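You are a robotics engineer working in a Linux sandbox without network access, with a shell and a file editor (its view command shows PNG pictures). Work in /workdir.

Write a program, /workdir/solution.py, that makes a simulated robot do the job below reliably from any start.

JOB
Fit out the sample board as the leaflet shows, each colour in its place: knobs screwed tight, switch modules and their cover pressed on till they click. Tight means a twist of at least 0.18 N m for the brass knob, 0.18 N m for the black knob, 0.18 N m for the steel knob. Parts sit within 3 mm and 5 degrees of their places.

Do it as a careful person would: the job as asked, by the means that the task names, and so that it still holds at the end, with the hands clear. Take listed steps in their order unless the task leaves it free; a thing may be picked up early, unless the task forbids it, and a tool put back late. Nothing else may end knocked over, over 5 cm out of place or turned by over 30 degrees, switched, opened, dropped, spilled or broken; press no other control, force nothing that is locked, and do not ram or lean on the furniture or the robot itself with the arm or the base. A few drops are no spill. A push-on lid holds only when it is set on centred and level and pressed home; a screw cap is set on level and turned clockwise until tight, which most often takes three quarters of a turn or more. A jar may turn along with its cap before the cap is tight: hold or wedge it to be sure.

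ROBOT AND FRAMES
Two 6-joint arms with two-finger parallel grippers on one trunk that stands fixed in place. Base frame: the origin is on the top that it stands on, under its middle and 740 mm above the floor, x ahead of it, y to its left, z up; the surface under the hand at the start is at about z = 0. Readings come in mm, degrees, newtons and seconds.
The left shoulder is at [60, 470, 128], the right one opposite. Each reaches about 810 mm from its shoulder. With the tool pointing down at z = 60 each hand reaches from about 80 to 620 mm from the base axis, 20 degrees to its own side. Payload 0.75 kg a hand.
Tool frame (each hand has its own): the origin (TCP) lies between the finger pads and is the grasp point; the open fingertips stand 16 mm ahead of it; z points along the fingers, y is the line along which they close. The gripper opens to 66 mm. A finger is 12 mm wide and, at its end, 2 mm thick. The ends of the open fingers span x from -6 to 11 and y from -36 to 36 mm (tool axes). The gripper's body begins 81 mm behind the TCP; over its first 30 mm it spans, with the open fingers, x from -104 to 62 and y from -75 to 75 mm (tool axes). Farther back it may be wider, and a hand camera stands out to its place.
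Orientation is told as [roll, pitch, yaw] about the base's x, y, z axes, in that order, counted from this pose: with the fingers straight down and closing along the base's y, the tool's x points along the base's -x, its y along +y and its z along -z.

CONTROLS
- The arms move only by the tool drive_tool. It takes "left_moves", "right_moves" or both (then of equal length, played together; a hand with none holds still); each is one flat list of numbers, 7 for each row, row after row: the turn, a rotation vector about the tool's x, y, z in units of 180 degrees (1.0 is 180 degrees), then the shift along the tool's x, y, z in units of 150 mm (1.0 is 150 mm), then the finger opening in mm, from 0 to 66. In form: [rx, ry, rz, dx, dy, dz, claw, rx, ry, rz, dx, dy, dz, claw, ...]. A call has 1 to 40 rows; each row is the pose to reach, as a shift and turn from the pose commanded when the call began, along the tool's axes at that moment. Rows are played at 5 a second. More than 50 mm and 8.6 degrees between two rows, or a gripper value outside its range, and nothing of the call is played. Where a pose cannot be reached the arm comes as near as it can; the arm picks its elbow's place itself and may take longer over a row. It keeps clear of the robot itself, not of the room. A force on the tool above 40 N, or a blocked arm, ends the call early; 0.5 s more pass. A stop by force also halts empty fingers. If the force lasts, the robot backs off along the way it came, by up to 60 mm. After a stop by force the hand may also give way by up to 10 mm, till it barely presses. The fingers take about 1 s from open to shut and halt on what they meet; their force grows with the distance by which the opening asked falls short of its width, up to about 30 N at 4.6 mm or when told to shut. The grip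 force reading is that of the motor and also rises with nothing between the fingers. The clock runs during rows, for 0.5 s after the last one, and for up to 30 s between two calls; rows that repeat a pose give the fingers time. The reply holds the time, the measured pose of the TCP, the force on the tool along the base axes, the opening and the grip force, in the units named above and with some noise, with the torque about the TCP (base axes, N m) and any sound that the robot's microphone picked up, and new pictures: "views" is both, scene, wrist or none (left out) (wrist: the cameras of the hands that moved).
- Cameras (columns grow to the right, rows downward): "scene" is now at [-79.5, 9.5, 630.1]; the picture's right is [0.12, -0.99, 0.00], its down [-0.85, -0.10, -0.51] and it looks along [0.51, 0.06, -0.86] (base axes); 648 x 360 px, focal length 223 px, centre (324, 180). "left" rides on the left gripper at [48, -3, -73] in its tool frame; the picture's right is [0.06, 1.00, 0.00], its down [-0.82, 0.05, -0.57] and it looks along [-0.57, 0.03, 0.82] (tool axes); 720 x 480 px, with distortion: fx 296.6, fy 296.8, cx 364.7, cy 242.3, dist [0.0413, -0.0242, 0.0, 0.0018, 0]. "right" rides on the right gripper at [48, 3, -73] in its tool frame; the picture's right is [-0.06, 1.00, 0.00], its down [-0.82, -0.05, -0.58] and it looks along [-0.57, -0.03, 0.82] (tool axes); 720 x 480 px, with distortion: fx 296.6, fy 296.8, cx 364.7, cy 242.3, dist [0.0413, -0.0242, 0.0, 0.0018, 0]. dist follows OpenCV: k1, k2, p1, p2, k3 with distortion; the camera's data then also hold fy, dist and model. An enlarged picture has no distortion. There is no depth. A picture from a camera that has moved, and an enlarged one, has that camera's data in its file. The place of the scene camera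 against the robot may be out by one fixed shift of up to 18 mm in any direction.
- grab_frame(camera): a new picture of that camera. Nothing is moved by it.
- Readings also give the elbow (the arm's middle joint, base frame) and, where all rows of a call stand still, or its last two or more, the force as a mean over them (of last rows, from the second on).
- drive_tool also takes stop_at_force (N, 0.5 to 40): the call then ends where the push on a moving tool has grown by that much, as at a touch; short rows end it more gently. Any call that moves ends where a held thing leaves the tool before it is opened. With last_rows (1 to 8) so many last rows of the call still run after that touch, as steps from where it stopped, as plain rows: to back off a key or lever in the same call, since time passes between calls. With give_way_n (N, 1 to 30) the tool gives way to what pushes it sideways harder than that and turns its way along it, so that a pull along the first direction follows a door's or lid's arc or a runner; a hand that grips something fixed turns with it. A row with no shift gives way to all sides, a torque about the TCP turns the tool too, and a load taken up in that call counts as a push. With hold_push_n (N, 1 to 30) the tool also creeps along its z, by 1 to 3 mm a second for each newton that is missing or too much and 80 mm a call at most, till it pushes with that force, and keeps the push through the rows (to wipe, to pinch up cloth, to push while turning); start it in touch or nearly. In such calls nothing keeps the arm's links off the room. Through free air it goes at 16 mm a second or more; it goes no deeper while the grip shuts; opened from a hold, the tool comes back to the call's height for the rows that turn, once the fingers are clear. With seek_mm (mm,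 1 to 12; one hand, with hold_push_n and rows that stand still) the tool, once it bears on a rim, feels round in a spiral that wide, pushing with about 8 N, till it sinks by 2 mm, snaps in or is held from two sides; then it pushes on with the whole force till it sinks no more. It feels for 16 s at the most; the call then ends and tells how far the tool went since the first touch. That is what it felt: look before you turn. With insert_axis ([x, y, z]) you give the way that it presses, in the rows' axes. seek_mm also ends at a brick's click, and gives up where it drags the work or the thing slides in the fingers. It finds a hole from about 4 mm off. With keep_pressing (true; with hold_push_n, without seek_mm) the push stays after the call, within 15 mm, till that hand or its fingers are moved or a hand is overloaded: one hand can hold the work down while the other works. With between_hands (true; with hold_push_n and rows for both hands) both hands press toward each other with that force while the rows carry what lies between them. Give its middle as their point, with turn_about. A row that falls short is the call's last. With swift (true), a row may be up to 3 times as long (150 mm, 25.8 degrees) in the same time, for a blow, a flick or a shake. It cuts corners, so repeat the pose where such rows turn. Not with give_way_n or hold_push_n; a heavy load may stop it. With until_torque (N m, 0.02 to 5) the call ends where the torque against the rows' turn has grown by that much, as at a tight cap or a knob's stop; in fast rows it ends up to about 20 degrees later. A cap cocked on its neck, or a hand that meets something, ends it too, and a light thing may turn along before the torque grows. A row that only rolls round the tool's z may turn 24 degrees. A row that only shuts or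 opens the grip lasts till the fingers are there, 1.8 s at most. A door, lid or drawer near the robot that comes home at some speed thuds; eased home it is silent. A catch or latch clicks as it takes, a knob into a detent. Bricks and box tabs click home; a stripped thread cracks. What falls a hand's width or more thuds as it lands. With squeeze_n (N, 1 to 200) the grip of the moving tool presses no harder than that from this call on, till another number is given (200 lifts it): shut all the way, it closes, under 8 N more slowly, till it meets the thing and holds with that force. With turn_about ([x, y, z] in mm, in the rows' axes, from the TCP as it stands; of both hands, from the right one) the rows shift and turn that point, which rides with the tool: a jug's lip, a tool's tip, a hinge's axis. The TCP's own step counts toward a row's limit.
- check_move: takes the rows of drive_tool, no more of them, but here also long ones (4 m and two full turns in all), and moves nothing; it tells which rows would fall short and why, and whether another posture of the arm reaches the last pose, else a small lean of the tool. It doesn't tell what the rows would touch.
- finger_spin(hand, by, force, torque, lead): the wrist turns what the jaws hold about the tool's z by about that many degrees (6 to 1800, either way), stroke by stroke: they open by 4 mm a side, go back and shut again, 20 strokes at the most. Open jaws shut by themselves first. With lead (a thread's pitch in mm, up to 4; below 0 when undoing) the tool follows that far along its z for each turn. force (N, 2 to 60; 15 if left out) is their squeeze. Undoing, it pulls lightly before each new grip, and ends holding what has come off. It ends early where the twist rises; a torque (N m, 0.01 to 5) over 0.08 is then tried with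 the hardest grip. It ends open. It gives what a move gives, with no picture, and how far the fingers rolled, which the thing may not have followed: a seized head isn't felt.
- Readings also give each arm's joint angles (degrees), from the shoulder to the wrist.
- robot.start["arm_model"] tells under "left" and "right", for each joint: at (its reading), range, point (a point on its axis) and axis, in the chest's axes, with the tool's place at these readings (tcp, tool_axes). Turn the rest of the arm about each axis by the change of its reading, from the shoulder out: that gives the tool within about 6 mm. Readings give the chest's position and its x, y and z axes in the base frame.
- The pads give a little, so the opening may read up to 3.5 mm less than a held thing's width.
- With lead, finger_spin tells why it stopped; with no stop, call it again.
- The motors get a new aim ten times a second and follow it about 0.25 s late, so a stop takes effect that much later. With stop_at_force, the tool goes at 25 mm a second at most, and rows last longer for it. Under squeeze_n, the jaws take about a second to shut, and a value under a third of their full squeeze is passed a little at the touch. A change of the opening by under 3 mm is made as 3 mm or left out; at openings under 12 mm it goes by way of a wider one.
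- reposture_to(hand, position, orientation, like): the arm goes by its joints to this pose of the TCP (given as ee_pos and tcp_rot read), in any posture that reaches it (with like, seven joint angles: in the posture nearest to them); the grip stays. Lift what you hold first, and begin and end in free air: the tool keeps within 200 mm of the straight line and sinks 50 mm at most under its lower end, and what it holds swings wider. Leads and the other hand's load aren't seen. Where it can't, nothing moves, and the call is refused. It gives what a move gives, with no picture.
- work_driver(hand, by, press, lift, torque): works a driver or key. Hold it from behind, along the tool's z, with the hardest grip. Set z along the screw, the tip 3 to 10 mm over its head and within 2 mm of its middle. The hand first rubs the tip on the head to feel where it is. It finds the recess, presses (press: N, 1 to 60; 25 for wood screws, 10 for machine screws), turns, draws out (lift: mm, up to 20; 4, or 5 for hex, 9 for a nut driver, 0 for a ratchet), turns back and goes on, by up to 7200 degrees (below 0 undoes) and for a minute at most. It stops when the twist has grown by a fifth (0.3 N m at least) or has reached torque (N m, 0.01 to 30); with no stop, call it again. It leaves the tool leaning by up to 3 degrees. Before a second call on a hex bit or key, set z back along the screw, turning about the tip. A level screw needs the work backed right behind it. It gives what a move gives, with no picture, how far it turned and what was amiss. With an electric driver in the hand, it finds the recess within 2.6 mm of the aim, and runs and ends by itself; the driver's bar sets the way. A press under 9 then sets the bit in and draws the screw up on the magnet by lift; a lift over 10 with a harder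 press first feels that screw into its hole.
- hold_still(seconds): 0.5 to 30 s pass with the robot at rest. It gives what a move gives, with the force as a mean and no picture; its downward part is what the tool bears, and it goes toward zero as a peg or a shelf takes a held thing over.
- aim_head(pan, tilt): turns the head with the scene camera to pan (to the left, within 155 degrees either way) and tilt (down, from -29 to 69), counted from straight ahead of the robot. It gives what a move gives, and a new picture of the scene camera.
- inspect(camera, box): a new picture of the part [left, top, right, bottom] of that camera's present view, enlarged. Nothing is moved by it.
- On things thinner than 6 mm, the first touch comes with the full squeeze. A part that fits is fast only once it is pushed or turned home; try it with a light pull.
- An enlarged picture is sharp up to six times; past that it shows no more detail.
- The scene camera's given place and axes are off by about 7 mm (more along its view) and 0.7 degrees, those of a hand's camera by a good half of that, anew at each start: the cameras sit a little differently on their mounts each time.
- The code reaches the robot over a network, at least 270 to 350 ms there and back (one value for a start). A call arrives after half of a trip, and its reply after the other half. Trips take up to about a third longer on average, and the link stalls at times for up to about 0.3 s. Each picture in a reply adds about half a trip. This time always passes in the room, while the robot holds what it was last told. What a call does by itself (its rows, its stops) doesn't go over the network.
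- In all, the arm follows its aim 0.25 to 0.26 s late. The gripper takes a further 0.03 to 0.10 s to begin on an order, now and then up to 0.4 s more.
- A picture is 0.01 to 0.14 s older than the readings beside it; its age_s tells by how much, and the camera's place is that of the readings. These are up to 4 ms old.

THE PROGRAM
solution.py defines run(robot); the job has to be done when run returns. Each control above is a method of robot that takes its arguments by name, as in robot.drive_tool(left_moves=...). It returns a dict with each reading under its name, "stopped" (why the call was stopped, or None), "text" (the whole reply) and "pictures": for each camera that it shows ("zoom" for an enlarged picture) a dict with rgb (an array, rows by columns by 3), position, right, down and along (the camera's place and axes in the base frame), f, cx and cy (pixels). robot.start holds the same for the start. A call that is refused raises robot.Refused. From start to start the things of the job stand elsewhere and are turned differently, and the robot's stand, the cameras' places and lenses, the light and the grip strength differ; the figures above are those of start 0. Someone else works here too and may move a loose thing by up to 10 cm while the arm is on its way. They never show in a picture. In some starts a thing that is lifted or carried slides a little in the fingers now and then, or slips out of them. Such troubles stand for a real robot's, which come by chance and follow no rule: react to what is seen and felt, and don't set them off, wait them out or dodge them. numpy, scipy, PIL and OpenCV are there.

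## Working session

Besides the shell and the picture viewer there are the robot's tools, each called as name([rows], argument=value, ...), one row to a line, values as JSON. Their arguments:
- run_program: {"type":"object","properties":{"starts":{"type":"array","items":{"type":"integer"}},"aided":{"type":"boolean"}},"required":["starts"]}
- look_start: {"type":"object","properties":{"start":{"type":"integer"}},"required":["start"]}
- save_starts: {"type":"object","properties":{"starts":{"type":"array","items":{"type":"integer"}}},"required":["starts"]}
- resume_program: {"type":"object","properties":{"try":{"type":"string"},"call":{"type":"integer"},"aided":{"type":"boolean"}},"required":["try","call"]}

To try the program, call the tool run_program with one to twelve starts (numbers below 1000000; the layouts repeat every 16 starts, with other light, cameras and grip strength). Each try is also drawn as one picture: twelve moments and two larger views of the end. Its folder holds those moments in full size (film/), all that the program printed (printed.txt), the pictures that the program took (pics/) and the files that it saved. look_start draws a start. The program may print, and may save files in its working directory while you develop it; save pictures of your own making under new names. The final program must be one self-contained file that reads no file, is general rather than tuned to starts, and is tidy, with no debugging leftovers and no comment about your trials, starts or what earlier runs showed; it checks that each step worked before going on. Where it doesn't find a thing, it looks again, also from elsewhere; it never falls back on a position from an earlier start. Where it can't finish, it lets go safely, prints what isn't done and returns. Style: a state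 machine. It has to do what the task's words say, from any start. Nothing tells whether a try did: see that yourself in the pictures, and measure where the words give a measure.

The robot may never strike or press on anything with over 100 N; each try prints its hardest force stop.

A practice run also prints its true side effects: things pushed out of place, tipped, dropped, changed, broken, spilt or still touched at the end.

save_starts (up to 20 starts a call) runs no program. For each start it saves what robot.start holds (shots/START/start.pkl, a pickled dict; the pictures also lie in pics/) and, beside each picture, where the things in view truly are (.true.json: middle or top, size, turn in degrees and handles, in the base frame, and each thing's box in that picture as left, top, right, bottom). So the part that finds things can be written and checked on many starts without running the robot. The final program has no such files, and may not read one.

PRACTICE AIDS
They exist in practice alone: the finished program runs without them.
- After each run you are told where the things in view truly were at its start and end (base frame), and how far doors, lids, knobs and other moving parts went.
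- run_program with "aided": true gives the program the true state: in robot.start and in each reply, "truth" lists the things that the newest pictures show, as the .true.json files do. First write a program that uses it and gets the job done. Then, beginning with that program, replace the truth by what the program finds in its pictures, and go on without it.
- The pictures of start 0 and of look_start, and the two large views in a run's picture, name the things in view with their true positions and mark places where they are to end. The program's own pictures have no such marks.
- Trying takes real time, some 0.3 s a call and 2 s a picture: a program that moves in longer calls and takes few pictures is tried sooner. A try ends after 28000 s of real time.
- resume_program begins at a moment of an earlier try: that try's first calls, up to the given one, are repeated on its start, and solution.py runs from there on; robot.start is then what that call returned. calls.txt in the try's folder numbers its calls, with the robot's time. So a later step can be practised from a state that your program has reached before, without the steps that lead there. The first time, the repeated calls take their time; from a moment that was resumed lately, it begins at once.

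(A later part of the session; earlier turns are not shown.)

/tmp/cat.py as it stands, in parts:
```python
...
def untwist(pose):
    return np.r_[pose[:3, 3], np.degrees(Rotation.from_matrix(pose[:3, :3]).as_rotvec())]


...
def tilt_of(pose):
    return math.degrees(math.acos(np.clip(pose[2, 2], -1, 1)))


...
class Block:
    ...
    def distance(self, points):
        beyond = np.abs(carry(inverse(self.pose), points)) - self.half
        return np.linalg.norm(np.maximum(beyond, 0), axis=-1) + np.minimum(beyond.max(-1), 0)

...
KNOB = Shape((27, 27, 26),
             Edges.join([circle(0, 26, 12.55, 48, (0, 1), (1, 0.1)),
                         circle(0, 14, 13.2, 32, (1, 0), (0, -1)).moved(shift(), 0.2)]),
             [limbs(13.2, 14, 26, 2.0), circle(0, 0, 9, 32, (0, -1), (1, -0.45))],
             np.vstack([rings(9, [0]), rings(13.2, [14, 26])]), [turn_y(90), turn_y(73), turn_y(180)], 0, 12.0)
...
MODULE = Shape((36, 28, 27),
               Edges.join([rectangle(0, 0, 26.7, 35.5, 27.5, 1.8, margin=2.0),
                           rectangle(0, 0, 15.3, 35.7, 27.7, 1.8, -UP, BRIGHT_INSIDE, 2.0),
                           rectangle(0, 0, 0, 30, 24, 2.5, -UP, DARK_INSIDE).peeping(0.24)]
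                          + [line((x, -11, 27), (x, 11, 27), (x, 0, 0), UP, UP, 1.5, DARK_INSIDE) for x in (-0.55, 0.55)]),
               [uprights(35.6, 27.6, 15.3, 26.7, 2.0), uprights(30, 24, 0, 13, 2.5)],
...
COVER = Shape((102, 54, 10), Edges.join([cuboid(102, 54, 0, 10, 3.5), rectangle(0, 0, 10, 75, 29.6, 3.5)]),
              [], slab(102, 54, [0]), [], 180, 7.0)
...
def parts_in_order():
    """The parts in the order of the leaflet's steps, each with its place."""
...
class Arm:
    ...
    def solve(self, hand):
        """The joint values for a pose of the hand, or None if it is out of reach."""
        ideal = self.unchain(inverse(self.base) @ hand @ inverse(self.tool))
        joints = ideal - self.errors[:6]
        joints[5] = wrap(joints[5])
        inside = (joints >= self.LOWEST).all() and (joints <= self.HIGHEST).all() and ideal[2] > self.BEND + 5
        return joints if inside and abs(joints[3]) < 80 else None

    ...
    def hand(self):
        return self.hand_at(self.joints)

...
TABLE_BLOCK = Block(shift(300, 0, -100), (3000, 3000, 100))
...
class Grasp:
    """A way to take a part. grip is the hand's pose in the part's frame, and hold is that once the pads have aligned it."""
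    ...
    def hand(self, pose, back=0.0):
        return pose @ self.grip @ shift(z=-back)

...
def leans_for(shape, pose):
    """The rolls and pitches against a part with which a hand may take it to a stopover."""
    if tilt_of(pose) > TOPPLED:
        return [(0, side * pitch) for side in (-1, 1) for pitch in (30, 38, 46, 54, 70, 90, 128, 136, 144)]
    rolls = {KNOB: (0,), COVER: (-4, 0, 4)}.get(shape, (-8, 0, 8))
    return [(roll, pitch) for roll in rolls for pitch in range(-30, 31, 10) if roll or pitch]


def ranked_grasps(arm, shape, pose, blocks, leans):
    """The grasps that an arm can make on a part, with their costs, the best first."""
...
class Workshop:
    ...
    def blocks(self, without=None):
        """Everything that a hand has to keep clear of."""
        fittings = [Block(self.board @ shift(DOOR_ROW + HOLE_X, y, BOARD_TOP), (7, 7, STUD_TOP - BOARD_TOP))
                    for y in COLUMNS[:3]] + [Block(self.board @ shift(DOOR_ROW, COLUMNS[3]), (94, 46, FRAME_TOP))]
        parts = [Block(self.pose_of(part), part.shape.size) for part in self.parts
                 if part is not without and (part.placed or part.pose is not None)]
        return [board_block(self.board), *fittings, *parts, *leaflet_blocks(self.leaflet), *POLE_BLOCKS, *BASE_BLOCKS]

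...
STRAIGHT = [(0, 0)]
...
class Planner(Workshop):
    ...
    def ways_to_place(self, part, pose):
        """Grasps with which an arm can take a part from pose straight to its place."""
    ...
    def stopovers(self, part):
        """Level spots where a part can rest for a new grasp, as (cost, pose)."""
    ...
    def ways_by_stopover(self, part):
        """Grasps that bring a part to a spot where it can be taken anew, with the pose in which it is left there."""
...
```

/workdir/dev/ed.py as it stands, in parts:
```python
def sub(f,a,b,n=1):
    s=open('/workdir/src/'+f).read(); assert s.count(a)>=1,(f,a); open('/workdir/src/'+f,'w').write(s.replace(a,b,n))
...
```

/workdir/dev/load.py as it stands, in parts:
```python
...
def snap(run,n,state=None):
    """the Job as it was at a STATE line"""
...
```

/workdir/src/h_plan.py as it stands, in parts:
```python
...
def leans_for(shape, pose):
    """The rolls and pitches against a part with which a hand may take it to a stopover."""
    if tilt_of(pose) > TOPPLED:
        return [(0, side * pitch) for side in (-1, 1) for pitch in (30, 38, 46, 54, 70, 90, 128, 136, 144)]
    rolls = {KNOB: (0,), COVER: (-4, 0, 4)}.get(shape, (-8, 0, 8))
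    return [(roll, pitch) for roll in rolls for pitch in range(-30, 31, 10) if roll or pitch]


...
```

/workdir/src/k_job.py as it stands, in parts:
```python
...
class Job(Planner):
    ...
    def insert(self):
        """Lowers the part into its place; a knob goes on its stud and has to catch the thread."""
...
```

```bash
cd /workdir; cat src/d_survey.py; cat dev/p1.py dev/f1.py dev/f2.py dev/drop.py dev/resume.sh dev/sum.py dev/load.py
```

```text
# ---------------------------------------------------------------------------------------------
# Finding things on the table
# ---------------------------------------------------------------------------------------------

class TableMap:
    """The table as seen from straight above, pieced together from views. Rows run along x, columns along y."""

    STEP = 2.0
    LEVEL = 20.0

    def __init__(self, views, x_range=(-90, 760), y_range=(-620, 620), blocks=()):
        self.views = views
        self.corner = np.array([x_range[0], y_range[0]], float)
        xs, ys = np.arange(*x_range, self.STEP), np.arange(*y_range, self.STEP)
        self.points = grid(xs, ys, [self.LEVEL]).reshape(len(xs), len(ys), 3)
        total, weights, first = 0.0, 1e-6, None
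        for view in views:
            at = view.pixels(self.points)
            inside = cv2.distanceTransform(view.open.astype(np.uint8), cv2.DIST_L2, 3)
            weight = np.minimum(sample(inside, at), 25)
            for block in blocks:
                weight *= ~block.hides(view.eye, self.points.reshape(-1, 3)).reshape(weight.shape)
            colour = sample(view.smooth, at) + 6
            if first is None:
                first = colour, weight
            shared = (weight > 0) & (first[1] > 0) & (first[0].max(2) < 220)
            if shared.sum() > 500:
                colour = colour * np.median(first[0][shared] / colour[shared], 0)
            weight = weight * (view.focal[0] / views[0].focal[0]) ** 4
            total, weights = total + colour * weight[..., None], weights + weight
        self.valid = weights > 0.5
        self.rgb = np.maximum(total / weights[..., None], 1).astype(np.float32)
        self.tone = self.tone_against_table()

    def tone_against_table(self):
        """Lightness, redness and blueness as log ratios to the bare table nearby."""
        log = np.log(self.rgb)
        tone = np.dstack([log.mean(2), log[..., 0] - log[..., 1], log[..., 2] - log[..., 1]])
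        middle = self.valid & (np.abs(self.points[..., 1]) < 520) & (np.abs(self.points[..., 0] - 300) < 330)
        table = np.broadcast_to(np.median(tone[middle if middle.any() else self.valid], 0), tone.shape)
        size = tone.shape[1::-1]
        for width in (0.25, 0.18):
            bare = (self.valid & (np.abs(tone - table) < [width, 0.04, 0.04]).all(2))[..., None]
            stack = np.dstack([np.where(bare, tone, 0) + 0.02 * table, bare + 0.02]).astype(np.float32)
            stack = cv2.GaussianBlur(cv2.resize(stack, None, fx=0.2, fy=0.2, interpolation=cv2.INTER_AREA), (0, 0), 3)
            stack = cv2.resize(stack, size, interpolation=cv2.INTER_LINEAR)
            table = stack[..., :3] / stack[..., 3:]
        return np.where(self.valid[..., None], tone - table, 0).astype(np.float32)

    def at(self, image, points):
        return sample(image, ((points[..., :2] - self.corner) / self.STEP)[..., ::-1])


def stencil(value_at, radius, yaw, step):
    """A square kernel that holds value_at(x, y) of a thing turned by yaw."""
    steps = span(radius, step)
    local = carry(planar(0, 0, 0, -yaw), grid(steps, steps, [0.0]))
    return value_at(local[:, 0], local[:, 1]).reshape(len(steps), -1).astype(np.float32)


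def within(x, y, length, width):
    return (np.abs(x) <= length / 2) & (np.abs(y) <= width / 2)


def board_pattern(x, y):
    """Positive on the board's dark face, negative in its pockets and around it."""
    face = within(x, y, *BOARD_SIZE[:2])
    for column in COLUMNS:
        face &= ~within(x - STONE_ROW, y - column, 52, 52) & ~within(x - DOOR_ROW, y - column, 100, 54)
    rest = within(x, y, BOARD_SIZE[0] + 50, BOARD_SIZE[1] + 50) & ~face
    return face / face.sum() - rest / rest.sum()


def find_board(table, edges, sigma, blocks=()):
    light, red, blue = np.moveaxis(table.tone, 2, 0)
    navy = (np.clip(-light / 0.25, 0, 1) * np.clip((blue - red) / 0.15, 0, 1))[::2, ::2]
    best = (-1, None)
    for yaw in np.arange(-180, 180, 4.0):
        score = cv2.filter2D(navy, -1, stencil(board_pattern, 245, yaw, 2 * table.STEP), borderType=cv2.BORDER_CONSTANT)
        row, column = np.unravel_index(score.argmax(), score.shape)
        if score.max() > best[0]:
            best = score.max(), planar(*table.points[2 * row, 2 * column, :2], 0, yaw)
    overview, close = table.views[0], table.views[1:]
    guess = best[1]
    rough = [refine(close, edges, pose, guess, sigma, (9, 6, 4, 3, 2, 1.5), blocks) for pose in
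             search(overview, edges, guess, grid(span(21, 3), span(21, 3), span(2 * sigma[2], 8), span(3, 1.5)), 1.3, 4)]
    return max(rough, key=lambda fit: fit.strength)


def find_leaflet(views, last):
    sigma = [30, 30, 2, 0.3, 0.7, 5]
    if last is not None:
        fit = refine(views[:1], LEAFLET_EDGES, last, last, sigma, (3, 2, 1.5))
        if fit.support > 0.55:
            return levelled(fit.pose, 0)
    poses = search(views[0], LEAFLET_EDGES, shift(520), grid(span(200, 7), span(210, 7), [0], span(15, 3)), 1.3, 6)
    fit = max((refine(views[:1], LEAFLET_EDGES, pose, pose, sigma, (4, 3, 2, 1.5)) for pose in poses),
              key=lambda found: found.strength)
    return levelled(fit.pose, 0) if fit.support > 0.45 else last


def ramp(value, zero, one):
    return np.clip((value - zero) / (one - zero), 0, 1)


def colour_maps(tone):
    """How well each spot of a table map answers to each finish, from 0 to 1."""
    light, red, blue = np.moveaxis(tone, 2, 0)
    grey = ramp(np.abs(red), 0.11, 0.06) * ramp(np.abs(blue + 0.015), 0.11, 0.07)
    yellow = ramp(-blue, 0.06, 0.11) * ramp(red, -0.07, -0.01) * ramp(red + blue, 0.09, 0.03)
    disc = cv2.getStructuringElement(cv2.MORPH_ELLIPSE, (7, 7))
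    upper = cv2.morphologyEx(cv2.morphologyEx(light, cv2.MORPH_CLOSE, disc), cv2.MORPH_OPEN, disc)
    lower = cv2.morphologyEx(cv2.morphologyEx(light, cv2.MORPH_OPEN, disc), cv2.MORPH_CLOSE, disc)
    around = cv2.medianBlur(np.clip(128 + 80 * light, 0, 255).astype(np.uint8), 31) / 80 - 1.6
    maps = {
        "white": grey * ramp(light, 0.15, 0.38),
        "speckled": ramp(np.hypot(red, blue), 0.3, 0.12) * ramp(upper - lower, 0.08, 0.2),
        "tan": yellow * ramp(light, 0.0, 0.15),
        "gold": yellow,
        "pink": ramp(red, 0.11, 0.18) * ramp(red + blue, 0.0, 0.06) * ramp(light, -0.1, 0.1),
        "blue": ramp(blue - red, 0.06, 0.12) * ramp(light, 0.05, 0.2),
        "green": ramp(-red, 0.06, 0.12) * ramp(-blue, 0.0, 0.05) * ramp(light, -0.5, -0.25),
        "black": ramp(np.minimum(around, 0) - light, 0.2, 0.5) * ramp(red - blue, 0.3, 0.15) * ramp(red, -0.4, -0.25),
    }
    return {name: image.astype(np.float32) for name, image in maps.items()}


def footprint(shape, x, y, margin):
    if shape is KNOB:
        return np.hypot(x, y) <= 12.5 + margin
    return within(x, y, *(shape.size[:2] + 2 * margin))


def face_pattern(shape):
    """Positive on a part's top face, negative on a band around it."""
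    def value_at(x, y):
        face, band = footprint(shape, x, y, -1.5), footprint(shape, x, y, 10) & ~footprint(shape, x, y, 2.5)
        if shape is COVER:
            face &= ~within(x, y, 78, 31)
        return face / face.sum() - band / band.sum()
    return value_at


def colour_scores(table, likeness, bare, part, pose, moves):
    """How much better a part at pose @ move answers to its finish than what lies just outside its silhouette."""
    eye, shape, scores = table.views[0].eye, part.shape, np.zeros(len(moves))
    speckled = part.finish == "speckled"
    local = grid(span(shape.size[0] / 2 + 36, 3), span(shape.size[1] / 2 + 36, 3), [shape.height])
    against = likeness * np.where(bare, 1, 0.4).astype(np.float32)
    for yaw in np.unique(moves[:, 3]):
        chosen, turned = moves[:, 3] == yaw, pose @ planar(0, 0, 0, yaw)
        points, block = carry(turned, local), Block(turned, shape.size)
        beyond = eye + 1.5 * (points - eye)
        band = block.hides(eye, beyond, 8.0) & ~block.hides(eye, beyond, 2.0)
        face = block.hides(eye, beyond, -1.0) if speckled else face_pattern(shape)(*local.T[:2]) > 0
        spots = eye + (points - eye) * (eye[2] - table.LEVEL) / (eye[2] - points[:, 2:])
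        steps = (moves[chosen, :3] @ pose[:3, :3].T)[:, None]
        scores[chosen] = (np.sqrt(table.at(likeness, spots[face][::2] + steps).mean(1))
                          - 1.3 * table.at(against, spots[band] + steps).mean(1))
    return scores


class Sighting:
    def __init__(self, part, pose, score):
        self.part, self.pose, self.score = part, pose, score

    def overlaps(self, other, eye):
        top = self.pose[:3, 3] + self.part.shape.height * UP
        return Block(other.pose, other.part.shape.size).hides(eye, (eye + 1.5 * (top - eye))[None], 5.0)[0]


def candidates(table, likeness, shape, count, floor):
    """The best few places on a table map for a shape of some finish that lies at the height floor."""
    radius = math.hypot(*shape.size[:2]) / 2 + 14
    yaws = np.arange(0, min(shape.period, 180) or 1, 7.5)
    scores = np.stack([cv2.filter2D(likeness, -1, stencil(face_pattern(shape), radius, yaw, table.STEP))
                       for yaw in yaws])
    score, eye, found = scores.max(0), table.views[0].eye, []
    while len(found) < count and score.max() > 0.12:
        row, column = np.unravel_index(score.argmax(), score.shape)
        spot = table.points[row, column]
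        top = eye + (spot - eye) * (eye[2] - floor - shape.height) / (eye[2] - spot[2])
        found.append(planar(top[0], top[1], floor, yaws[scores[:, row, column].argmax()]))
        score[np.linalg.norm(table.points - spot, axis=2) < 0.8 * shape.size[1]] = 0
    return found


def face_hole(views, pose):
    """Turns a door's pose by half a turn if its hole is at the other end."""
    def darkness(door):
        middle = grid(span(1.5, 1), span(1.5, 1), [18.0]) + [HOLE_X, 0, 0]
        around = circle(HOLE_X, 18, 7.5, 16, (0, 1), (0, 1)).point
        seeing = [view for view in views if view.shows(carry(door, around)).all()]
        if not seeing:
            return 0.1
        view = max(seeing, key=lambda one: one.focal[0])
        inner, outer = (sample(view.smooth, view.pixels(carry(door, points))).mean(1) for points in (middle, around))
        return 1 - inner.min() / max(np.median(outer), 1)
    return max((pose, pose @ planar(0, 0, 0, 180)), key=darkness)


def clear_of_robot(table):
    flat = table.points[..., :2]
    allowed = table.valid & (np.linalg.norm(flat - POLE, axis=2) > 62) & (np.abs(flat[..., 1]) < 590)
    for shoulder in SHOULDERS.values():
        allowed &= np.linalg.norm(flat - shoulder, axis=2) > 125
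        allowed &= ~((flat[..., 0] < 70) & (np.abs(flat[..., 1] - 1.1 * shoulder[1]) < 130))
    return allowed & ~((flat[..., 0] < 20) & (np.abs(flat[..., 1]) < 50))


def sharpest(views, point):
    """The view that shows a point largest and farthest from its border."""
    def merit(view):
        at = view.pixels(point)
        return view.focal[0] * min(at.min(), (view.rgb.shape[1::-1] - at).min(), 60)
    return max(views, key=merit)


def sight_parts(table, parts, masks, solids, floor=0.0):
    """Finds parts that stand at the height floor. Blocks in masks are blanked out; no part can be inside solids."""
    eye, points = table.views[0].eye, table.points.reshape(-1, 3)
    blank, bare = np.zeros(len(points), bool), clear_of_robot(table).ravel()
    for block in masks:
        blank |= block.hides(eye, eye + 1.5 * (points - eye), 1.5) & (block.distance(points) < 40)
    for block in solids:
        bare &= ~block.hides(eye, eye + 1.035 * (points - eye), 0.0)
    blank, bare = blank.reshape(table.valid.shape), (bare & ~blank).reshape(table.valid.shape)
    maps, offers, cache = colour_maps(table.tone), [], {}
    for part in parts:
        key = part.finish, part.shape
        if key not in cache:
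            cache[key] = matches(table, maps[part.finish] * ~blank, bare, part, floor)
        offers += [Sighting(part, pose, score) for pose, score in cache[key]
                   if all(block.distance(pose[:3, 3] + 3 * UP) > 0.3 * part.shape.size[1] for block in solids)]
    taken = {}
    for offer in sorted(offers, key=lambda one: -one.score):
        if offer.score > 0.85 and offer.part not in taken and not any(
                offer.overlaps(other, eye) or other.overlaps(offer, eye) for other in taken.values()):
            if offer.part.shape is DOOR:
                offer.pose = face_hole(table.views, offer.pose)
            taken[offer.part] = offer
    return taken


def matches(table, likeness, bare, part, floor):
    """Poses and scores of the things on a table map that look most like a part."""
    shape, found = part.shape, []
    moves = grid(span(14, 2), span(14, 2), [0], span(15, 5) if shape.period else [0])
    for rough in candidates(table, likeness * bare, shape, 5 if part.finish == "white" else 3, floor):
        view = sharpest(table.views, rough[:3, 3])
        blur = max(1.0, round(1.3 * view.focal[0] / np.linalg.norm(rough[:3, 3] - view.eye), 1))
        bonus = 0.7 * colour_scores(table, likeness, bare, part, rough, moves)
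        for pose in search(view, shape.edges, rough, moves, blur, 2, bonus=bonus):
            fit = refine([view], shape.edges, pose, pose, [2, 2, 0.5, 0.3, 0.3, 4], (2 * blur, 2, 1.5))
            score = colour_scores(table, likeness, bare, part, fit.pose, np.zeros((1, 4)))[0] + 0.5 * fit.strength
            found.append((levelled(fit.pose, floor), score))
    return found


from show import *
def job_at(run,k=0):
    L=log(run); ks=[k for k in L['snaps'] if k[1]=='choose']; job=snap(run,*ks[k])
    for p,q in zip(job.parts,parts_in_order()): p.edges,p.wire=q.edges,q.wire
    for a in job.arms: a.load=None
    return job
def lying(shape,tumble,x,y,yaw,floor=0):
    P=turn_z(yaw)@tumble@inverse(shape.middle); return shift(x,y,floor-carry(P,shape.hull)[:,2].min())@P
if __name__=='__main__':
  rng=np.random.default_rng(1)
  for run in sys.argv[1:]:
    job=job_at(run); o=[]
    for p in job.parts:
        t=time.time(); w=job.ways_to_place(p,p.pose); s=''
        if not w or w[0][0]>25: w+=job.ways_by_stopover(p); s='*'
        w=by_cost(w); o.append(f"{w[0][0]:.0f}{w[0][1].arm.side[0]}{s}({time.time()-t:.0f})" if w else p.name+' NONE')
    print(run,*o)
    for p in (job.parts[0],job.parts[7],job.parts[10]):
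        keep=p.pose
        for tb in p.shape.tumbles:
            p.pose=lying(p.shape,tb,*keep[:2,3],rng.uniform(0,360)); t=time.time()
            w=job.ways_to_place(p,p.pose); w2=job.ways_by_stopover(p)
            print('   ',p.name,round(tilt_of(tb)),len(w),len(w2),w2 and (round(w2[0][0]),w2[0][1].lean,w2[0][1].spin,w2[0][2][:3,3],round(tilt_of(w2[0][2]))),round(time.time()-t,1))
        p.pose=keep
from show import *
import load
def case(run,n):
    L=log(run); k=[k for k in L['snaps'] if k[1]=='examine' and k[0]<n][-1]; job=snap(run,*k)
    for p,q in zip(job.parts,parts_in_order()): p.edges,p.wire=q.edges,q.wire
    F=[f for f in L['fits'] if f['n']==n and f['tag']=='fallen']; views=[get_view(run,f) for f in F]
    eye,spot,_=job.leads[0]; part=job.part; relief=Relief(spot,job.board,job.blocks(part)[1:]); spot=relief.along_sight(eye,spot,0.7*part.shape.height)
    return job,part,views,relief,spot,job.hiding(part,shift(*spot[:2],spot[2]-part.shape.height/2))
if __name__=='__main__':
    run='021_start46'; job,part,views,relief,spot,blocks=case(run,385)
    P=pickle.loads(log(run)['snaps'][407,'take'])['parts'][5]['pose']; print(untwist(P),tilt_of(P))
    r=refine(views,part.wire.moved(np.eye(4),.4),P,P,[3,3,3,6,6,6],(4,3,2,1.5),blocks); P=r.pose; print(untwist(P),tilt_of(P),r.support,r.strength)
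    t=time.time(); poses=resting_poses(part.shape,np.eye(4),relief,spot); print(len(poses),time.time()-t)
    H=part.shape.hull; d=np.linalg.norm(H@poses[:,:3,:3].transpose(0,2,1)+poses[:,None,:3,3]-carry(P,H),axis=2).max(1)
    sc=np.concatenate([pose_scores(views,part.wire,s,2.5) for s in np.array_split(poses,1+len(poses)//3000)]); print(time.time()-t)
    for i in np.argsort(d)[:5]: print('near',d[i],sc[i],(sc>sc[i]).sum())
    print('true',[pose_scores(views,part.wire,P[None],b) for b in (2.5,1.8,1.2,.8)],'best',sc.max())
    W=[f for f in log(run)['fits'] if f['n']==385][0]['pose']; print('wrong',[pose_scores(views,part.wire,W[None],b) for b in (2.5,1.8,1.2,.8)])
    hull=carry(P@part.shape.middle,(H-part.shape.middle[:3,3])*[.8,.8,1]); print('gap',(hull[:,2]-relief.at(hull)).min())
from f1 import *
for a in sys.argv[1:]:
    run,n=a.split(':'); job,part,views,relief,spot,blocks=case(run,int(n)); t=time.time()
    f=fit_fallen(views,part,relief,spot,blocks,job.board@part.place); part.pose=f.pose
    print(a,part.name,f.pose[:3,3],'tilt %.1f yaw %.0f sup %.2f str %.2f'%(tilt_of(f.pose),yaw_of(f.pose),f.support,f.strength),job.in_place(part),round(time.time()-t))

# development only: lets go of every part once on its way, to practise finding and taking it again
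_dropped=set(); _bring=Job.bring; print=lambda *a,**k: None
def bring(self):
    arm,part=self.arm,self.part
    if part.name in _dropped: return _bring(self)
    _dropped.add(part.name); rng=np.random.default_rng(int(abs(self.board[0,3])*1000)+len(_dropped))
    self.local_board=self.board; self.spin=self.grasp.spin if part.shape is DOOR else self.arm_for_place(part,arm)[1]
    end=self.over_place(ENTRY[part.shape]+18); back=(arm.hand-end)[:3,3]*[1,1,0]
    d=unit(back)*min(np.linalg.norm(back),170)*rng.uniform(0,1)+rng.normal(0,10,3)*[1,1,0]
    top=max([0]+[b.pose[2,3]+b.half[2] for b in self.blocks(part) if b.distance(end[:3,3]*[1,1,0]+d+[0,0,50])<70 and b.half[2]<40])
    d[2]=max(0,top+16-ENTRY[part.shape]-18)
    arm.travel(arm.need(arm.within_reach(shift(*d)@end)),self.blocks())
    dbg('DROP',part.name,(arm.hand@arm.held)[:3,3])
    arm.grip(66,5)
    raise Setback('let go')
Job.bring=bring
_choose=Job.choose
def choose(self):
    for p in self.parts:
        if p.failures>=5 and not p.done: p.done=True; dbg('GIVEN UP',p.name)
    return _choose(self)
Job.choose=choose
Job.inspect=Job.finish
#!/bin/bash
# usage: resume.sh RUN CALL [state] [extra file] ; builds a solution that resumes at that snapshot
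cd /workdir
R=$(python3 - "$1" "$2" "$3" <<'P'
import pickle,sys,base64
L=pickle.load(open(f'/workdir/runs/{sys.argv[1]}/log.pkl','rb'))
k=[k for k in L['snaps'] if k[0]==int(sys.argv[2]) and (not sys.argv[3] or k[1]==sys.argv[3])][-1]
print(k,file=sys.stderr); print(base64.b64encode(L['snaps'][k]).decode())
P
)
dev/build.sh "RESUME='$R'"
[ -n "$4" ] && cat "$4" >> solution.py
python3 -m py_compile solution.py
"""sum.py RUNPREFIX : one line of summary and the setbacks for each start"""
import sys,glob,re
for d in sorted(glob.glob(f'/workdir/runs/{sys.argv[1]}*'),key=lambda d:int(d.split('start')[-1])):
    try: T=open(d+'/trace.txt').read().split('\n')
    except OSError: print(d,'no trace'); continue
    P=open(d+'/printed.txt').read().strip().split('\n')
    print('==',d.split('/')[-1],T[-2][:11],P[-1][:150])
    k=0
    for l in T:
        if 'SETBACK' in l or 'Traceback' in l or 'Error' in l:
            k+=1
            if k<=int(sys.argv[2] if len(sys.argv)>2 else 6): print('   ',l[:150])
    if k>6: print('    ...',k)
import glob,pickle,sys,time
_src=''.join(open(f).read() for f in sorted(glob.glob('/workdir/src/[a-y]_*.py')))
open('/tmp/cat.py','w').write(_src)
exec(compile(_src,'/tmp/cat.py','exec'))
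from mont import mont
np.set_printoptions(precision=2,suppress=True,linewidth=170)
def log(run): return pickle.load(open(f'/workdir/runs/{run}/log.pkl','rb'))
def pics(run): return [(r,c,p) for r in log(run) for c,p in r.get('pictures',{}).items()]
def truth(L):
    T={}
    for t in L[0]['truth']:
        n=t['name']
        T[n+'2' if n in T else n]=t
    return T
def draw(view,edges,pose,im=None,col=(0,255,0),blocks=(),k=1):
    if im is None: im=cv2.resize(view.rgb,None,fx=k,fy=k,interpolation=cv2.INTER_CUBIC)
    e=edges.moved(pose); e=e.only(view.visible(e,blocks))
    for u in view.pixels(e.point): cv2.circle(im,tuple(int(v) for v in ((u+.5)*k-.5)*16),14,col,-1,cv2.LINE_AA,4)
    return im
def dbg(*a): pass
def dbg_fit(*a): pass
def snap(run,n,state=None):
    """the Job as it was at a STATE line"""
    L=log(run); k=[k for k in L['snaps'] if k[0]==n and (not state or k[1]==state)][-1]; S=pickle.loads(L['snaps'][k])
    class R:
        start=dict(S['last'],pictures={s:dict(right=[1,0,0],down=[0,1,0],along=[0,0,1],position=[0,0,0]) for s in('left','right')})
    job=Job(R()); SH=dict(STONE=STONE,DOOR=DOOR,KNOB=KNOB,MODULE=MODULE,COVER=COVER)
    def un(v):
        if isinstance(v,list): return [un(x) for x in v]
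        if isinstance(v,tuple) and v and isinstance(v[0],str) and v[0].startswith('@'):
            if v[0]=='@obj':
                o=object.__new__(globals()[v[1]]); o.__dict__.update({k:un(x) for k,x in v[2].items()}); return o
            return {'@arm':lambda:job.arms[v[1]],'@part':lambda:job.parts[v[1]],'@shape':lambda:SH[v[1]],'@link':lambda:job.link,'@state':lambda:getattr(job,v[1])}[v[0]]()
        return v
    for o,d in zip([job]+job.arms+job.parts,[S['job']]+S['arms']+S['parts']): o.__dict__.update({k:un(v) for k,v in d.items()})
    return job
```

```bash
cd /workdir/dev; grep -n "far switch" ../runs/022_start44/trace.txt | head -30; cat > p2.py <<'E'
from p1 import *
def at(run,n,state='choose'):
    job=snap(run,n,state)
    for p,q in zip(job.parts,parts_in_order()): p.edges,p.wire=q.edges,q.wire
    for a in job.arms: a.load=None
    return job
def why(job,part):
    print(part.name,untwist(part.pose),tilt_of(part.pose),'board',untwist(job.board)[[0,1,5]],'leaflet',untwist(job.leaflet)[[0,1,5]])
    bl=job.blocks(part)
    for arm in job.arms:
        a=ranked_grasps(arm,part.shape,part.pose,bl,STRAIGHT); b=ranked_grasps(arm,part.shape,part.pose,bl,leans_for(part.shape,part.pose))
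        print(arm.side,len(a),len(b),[(round(c),g.spin,g.lean,g.opening) for c,g in (a[:3]+b[:5])])
    print('stopovers',[(round(c),s[:3,3].round()) for c,s in job.stopovers(part)])
    print(len(job.ways_to_place(part,part.pose)),[(round(c),g.arm.side,g.spin,g.lean) for c,g,d in job.ways_by_stopover(part)[:4]])
E

```

```text
15:  20    22    far switch module ([644.73 -282.32 108.07] 1.44)
1242:1437  2717 SETBACK choose the far switch module cannot be reached
1243:1437  2717 STATE recover far switch module
1244:1437  2717 STATE choose far switch module
1245:1437  2717 STATE search far switch module
1249:1449  2717 STATE examine far switch module
1270:1458  2755 STATE choose far switch module
1271:1458  2755 SETBACK choose the far switch module cannot be reached
1272:1458  2755 STATE recover far switch module
1273:1462  2771 STATE choose far switch module
1274:1462  2771 STATE search far switch module
1279:1475  2775 STATE examine far switch module
1300:1484  2806 STATE choose far switch module
1301:1484  2806 SETBACK choose the far switch module cannot be reached
1302:1484  2806 STATE recover far switch module
1303:1488  2822 STATE choose far switch module
1304:1488  2822 STATE search far switch module
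1309:1501  2826 STATE examine far switch module
1330:1510  2855 STATE choose far switch module
1331:1510  2855 SETBACK choose the far switch module cannot be reached
1332:1510  2855 STATE recover far switch module
1333:1514  2871 STATE choose far switch module
1334:1514  2871 STATE search far switch module
1339:1527  2875 STATE examine far switch module
1360:1536  2905 STATE choose far switch module
1361:1536  2905 SETBACK choose the far switch module cannot be reached
1362:1536  2905 STATE recover far switch module
1363:1540  2922 STATE choose far switch module
1364:1540  2922 GIVEN UP far switch module
1558:1678  3292    far switch module ([654.96 -277.51 107.58] 1.44)
```

```bash
cd /workdir/dev; python3 - <<'E'
from p2 import *
job=at('022_start44',1458); why(job,job.parts[10])
for p in job.parts:
    if p.pose is not None and not p.placed: print(p.name,untwist(p.pose)[[0,1,5]])
E
ls ../runs/022_start44 | head -20
```

```text
far switch module [ 655.96 -278.06   -0.57    0.      0.    107.88] 0.0 board [359.71  36.23   0.63] leaflet [540.16  -9.37   4.7 ]
left 0 0 []
right 0 0 []
stopovers [(0, array([292., 160.,  41.])), (0, array([293.,  76.,  41.])), (0, array([294.,  -9.,  41.])), (0, array([295., -94.,  41.])), (3, array([160.,   0.,   0.])), (3, array([140.,   0.,   0.])), (3, array([ 320., -300.,    0.])), (3, array([ 340., -300.,    0.])), (3, array([340., 300.,   0.])), (3, array([320., 300.,   0.]))]
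0 []
far switch module [ 655.96 -278.06  107.88]
near switch module [ 189.04 -102.76   21.75]
switch cover [ 434.2  -239.99  100.01]
calls.txt
film
film.png
log.pkl
pics
printed.txt
solution.py
trace.txt
```

```bash
cd /workdir/dev; python3 - <<'E'
from p2 import *
job=at('022_start44',1458); part=job.parts[10]; arm=job.arms[1]; bl=job.blocks(part)
print(arm.errors)
for spin in (0,90,180,270):
  for lean in [(0,0),(0,-10),(0,10),(0,-20),(0,20),(0,30),(0,-30),(8,0),(-8,0)]:
    g=Grasp(arm,part.shape,spin,lean,(0,0,0),12); hs=[g.hand(part.pose,b) for b in (0,15,45)]
    js=[arm.solve(h) for h in hs]
    if js[0] is None: continue
    s=''
    if all(j is not None for j in js):
        near=[b for b in bl if b.distance(hs[0][:3,3])<330]
        gaps=arm.gaps(js,near+[TABLE_BLOCK],g.opening); s=(gaps[:,0].min().round(),gaps[:,1].min().round(),gaps[:,1].argmin(),len(near))
    print(spin,lean,[None if j is None else round(j[2]) for j in js],js[0].round(),s)
E
python3 -c "
from PIL import Image
import glob
f=sorted(glob.glob('/workdir/runs/022_start44/pics/*scene*'))
print(f[:3])
"
```

```text
[-0.59 -0.11  0.25  0.95 -0.1   0.77  0.08 -0.68  0.21  0.01  0.03 -0.    0.3  -0.11 -0.11 -0.07  0.09  0.01]
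270 (0, -10) [29, 29, 28] [19. 60. 29. -1. 80. -1.] (np.float64(0.0), np.float64(-22.0), np.int64(4), 6)
270 (0, -20) [55, 56, 58] [19. 48. 55. -1. 57. -1.] (np.float64(3.0), np.float64(-20.0), np.int64(4), 6)
270 (0, -30) [70, 72, 76] [19. 41. 70. -1. 38. -1.] (np.float64(6.0), np.float64(-16.0), np.int64(4), 6)
['/workdir/runs/022_start44/pics/000_scene.json', '/workdir/runs/022_start44/pics/000_scene.png', '/workdir/runs/022_start44/pics/003_scene.json']
```

View /workdir/runs/022_start44/pics/003_scene.png

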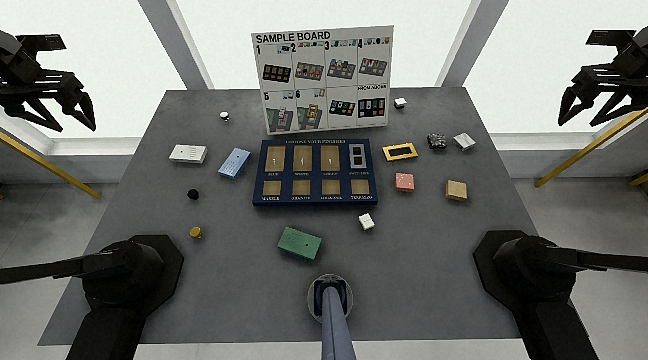

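```bash
cd /workdir/dev; sed -n 1,25p ../runs/022_start44/trace.txt | cut -c1-140; cat show.py | head -40; ls ../shots; grep -o '"name": "[a-z ]*leaflet[^}]*}' ../shots/12/pics/*scene*.true.json | head -2
```

```text
   0     0 STATE prepare None
   7    12 mount left [-0.73 0.28 5.00 -0.21 0.07 -0.17] 1.00
  11    18 mount right [3.19 0.70 2.01 -0.14 -0.13 0.03] 0.99
  20    22 survey board [347.60 24.92 -8.10 -0.30 0.12 0.60] 1.00
  20    22    marble sample ([461.74 -463.84 25.02] 1.47)
  20    22    granite sample ([465.14 -376.92 -0.80] 1.23)
  20    22    limestone sample ([276.63 -386.71 74.76] 1.49)
  20    22    terrazzo sample ([305.20 -240.31 82.83] 1.47)
  20    22    blue door ([380.10 279.19 159.31] 1.48)
  20    22    white door ([418.07 437.30 -95.24] 1.45)
  20    22    green door ([121.31 62.35 70.23] 1.44)
  20    22    brass knob ([147.93 335.17 -0.00] 1.45)
  20    22    black knob ([263.70 376.23 0.01] 1.41)
  20    22    steel knob ([581.66 353.23 -0.00] 1.48)
  20    22    far switch module ([644.73 -282.32 108.07] 1.44)
  20    22    near switch module ([176.50 -114.10 23.08] 1.43)
  20    22    switch cover ([423.51 -247.96 100.86] 1.48)
  20    22   travel left short -111.00 1 None None
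  23    37 cal left [12.77 13.61 -0.44 0.54 0.31 -1.72] 0.98 564 [0.07 0.06 0.09 0.05 0.07 0.03]
  23    37    errors [7.06 5.59 -0.20] [-1.45 0.30 -0.33 -0.01 -0.60 -2.95 -0.10 -0.09 -0.02 0.00 -0.01 0.00 0.02 -0.01 0.01 -0.01 -0.01 -0.
  23    37   travel left short -39.72 1 None None
  26    42 cal left [-2.16 0.14 -0.14 0.14 0.03 -0.02] 0.98 464 [0.07 0.04 0.06 0.03 0.06 0.03]
  26    42    errors [13.35 9.66 -0.46] [-0.38 0.11 -0.05 0.02 -0.75 -1.63 -0.18 -0.14 -0.08 0.01 -0.02 0.01 0.07 -0.04 0.03 0.02 0.06 -0.01
  26    42   travel left short -35.23 1 None None
  29    48 cal left [0.36 -0.77 -0.22 -0.17 0.21 -0.07] 0.95 413 [0.10 0.06 0.10 0.05 0.06 0.04]
"""show.py RUN n1 n2 ... : draws the logged fits of these call numbers -> /tmp/show.png"""
import sys; sys.path.insert(0,'/workdir/dev')
from load import *
def dbg(*a): pass
def dbg_fit(*a): pass
import functools
log=functools.lru_cache(4)(log)
def get_rgb(run,i):
    fs=sorted(glob.glob(f'/workdir/runs/{run}/pics/*.png'),key=lambda f:int(f.split('/')[-1].split('_')[0]))
    return cv2.imread(fs[len(fs)-log(run)['pics']+i])[...,::-1].copy()
def get_view(run,f):
    p=dict(f['pic']); p['rgb']=get_rgb(run,p['index'])
    v=View(p,f['cam']); v.open=np.unpackbits(f['open']).reshape(v.open.shape).astype(np.float32); return v
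def get_blocks(f):
    out=[]
    for p,h in f['blocks']:
        b=Block(np.eye(4),(1,1,1)); b.pose,b.half=p,h; out.append(b)
    return out
if __name__=='__main__':
    run=sys.argv[1]; L=log(run); ims=[]
    for n in map(int,sys.argv[2:]):
        im=None
        for f in L['fits']:
            if f['n']==n:
                v=get_view(run,f); im=draw(v,Edges(**f['edges']),f['pose'],im,dict(held=(255,0,0),part=(255,0,255)).get(f['tag'],(0,255,0)),get_blocks(f))
        if im is None: im=get_rgb(run,[c for c in L['calls'] if c['n']==n][0]['pics'][0]['index'])
        cv2.putText(im,str(n),(5,20),0,.7,(255,255,0),2); ims.append(cv2.resize(im,(720,480)))
    while len(ims)%2 and len(ims)>1: ims.append(ims[0]*0)
    im=np.vstack([np.hstack(ims[i:i+2]) for i in range(0,len(ims),2)])
    cv2.imwrite('/tmp/show.png',im[...,::-1])
0
1
10
11
12
13
14
15
2
3
4
5
6
7
8
9
"name": "leaflet", "centre": [633.0, 1.0, 133.0], "size": [420.0, 193.0, 265.0], "yaw": -85.0, "tilt": 0, "foot_top_z": [0.0, 265.0], "box": [269, 50, 386, 143]}
```

```bash
cd /workdir; cp -r src old/src_022; cat dev/ed.py; python3 - <<'E'
import sys; sys.path.insert(0,'dev')
from ed import *
sub('h_plan.py','''rolls = {KNOB: (0,), COVER: (-4, 0, 4)}.get(shape, (-8, 0, 8))''','''rolls = {KNOB: (0,), COVER: (-4, 0, 4), MODULE: (-16, -8, 0, 8, 16)}.get(shape, (-8, 0, 8))''')
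E
cd dev; python3 - <<'E'
from p2 import *
job=at('022_start44',1458); why(job,job.parts[10])
for r,n,i in (('022_start32',1541,10),('022_start45',831,7)):
    job=at(r,n); why(job,job.part)
E
```

```text
def sub(f,a,b,n=1):
    s=open('/workdir/src/'+f).read(); assert s.count(a)>=1,(f,a); open('/workdir/src/'+f,'w').write(s.replace(a,b,n))
def between(f,a,b,new):
    s=open('/workdir/src/'+f).read(); i=s.index(a); j=len(s) if b is None else s.index(b,i); open('/workdir/src/'+f,'w').write(s[:i]+new+s[j:])
far switch module [ 655.96 -278.06   -0.57    0.      0.    107.88] 0.0 board [359.71  36.23   0.63] leaflet [540.16  -9.37   4.7 ]
left 0 0 []
right 0 37 [(34, 180, (16, 20), np.float64(44.0)), (41, 180, (16, 10), np.float64(44.0)), (41, 180, (16, 30), np.float64(44.0)), (41, 270, (16, -30), np.float64(52.0)), (43, 270, (16, -20), np.float64(52.0))]
stopovers [(0, array([292., 160.,  41.])), (0, array([293.,  76.,  41.])), (0, array([294.,  -9.,  41.])), (0, array([295., -94.,  41.])), (3, array([160.,   0.,   0.])), (3, array([140.,   0.,   0.])), (3, array([ 320., -300.,    0.])), (3, array([ 340., -300.,    0.])), (3, array([340., 300.,   0.])), (3, array([320., 300.,   0.]))]
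0 [(57, 'right', 180, (16, 20)), (57, 'right', 180, (16, 20)), (59, 'right', 180, (16, 20)), (60, 'right', 180, (16, 20))]
near switch module [501.23 -76.61   7.67  15.62  89.46 137.  ] 66.36972598761811 board [363.69  35.54   0.66] leaflet [570.76  30.04   0.01]
left 0 0 []
right 0 0 []
stopovers [(0, array([296., 160.,  41.])), (0, array([297.,  75.,  41.])), (0, array([298., -10.,  41.])), (0, array([299., -95.,  41.])), (3, array([160.,   0.,   0.])), (3, array([140.,   0.,   0.])), (4, array([ 320., -320.,    0.])), (4, array([ 340., -320.,    0.])), (3, array([320., 300.,   0.])), (3, array([340., 300.,   0.]))]
0 []
brass knob [394.34 245.85  26.72  22.65 178.51  -0.74] 179.52329911429115 board [360.    34.36   0.02] leaflet [529.23 -39.46   5.53]
left 0 24 [(66, 280, (0, -144), np.float64(43.0)), (66, 260, (0, -144), np.float64(43.0)), (67, 240, (0, -144), np.float64(43.0)), (67, 220, (0, -144), np.float64(43.0)), (72, 280, (0, -144), np.float64(36.0))]
right 0 0 []
stopovers [(0, array([294., 159.,  41.])), (0, array([294.,  74.,  41.])), (0, array([294., -11.,  41.])), (0, array([294., -96.,  41.])), (3, array([160.,   0.,   0.])), (3, array([140.,   0.,   0.])), (3, array([ 320., -300.,    0.])), (4, array([ 340., -320.,    0.])), (3, array([320., 300.,   0.])), (3, array([340., 300.,   0.]))]
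0 []
```

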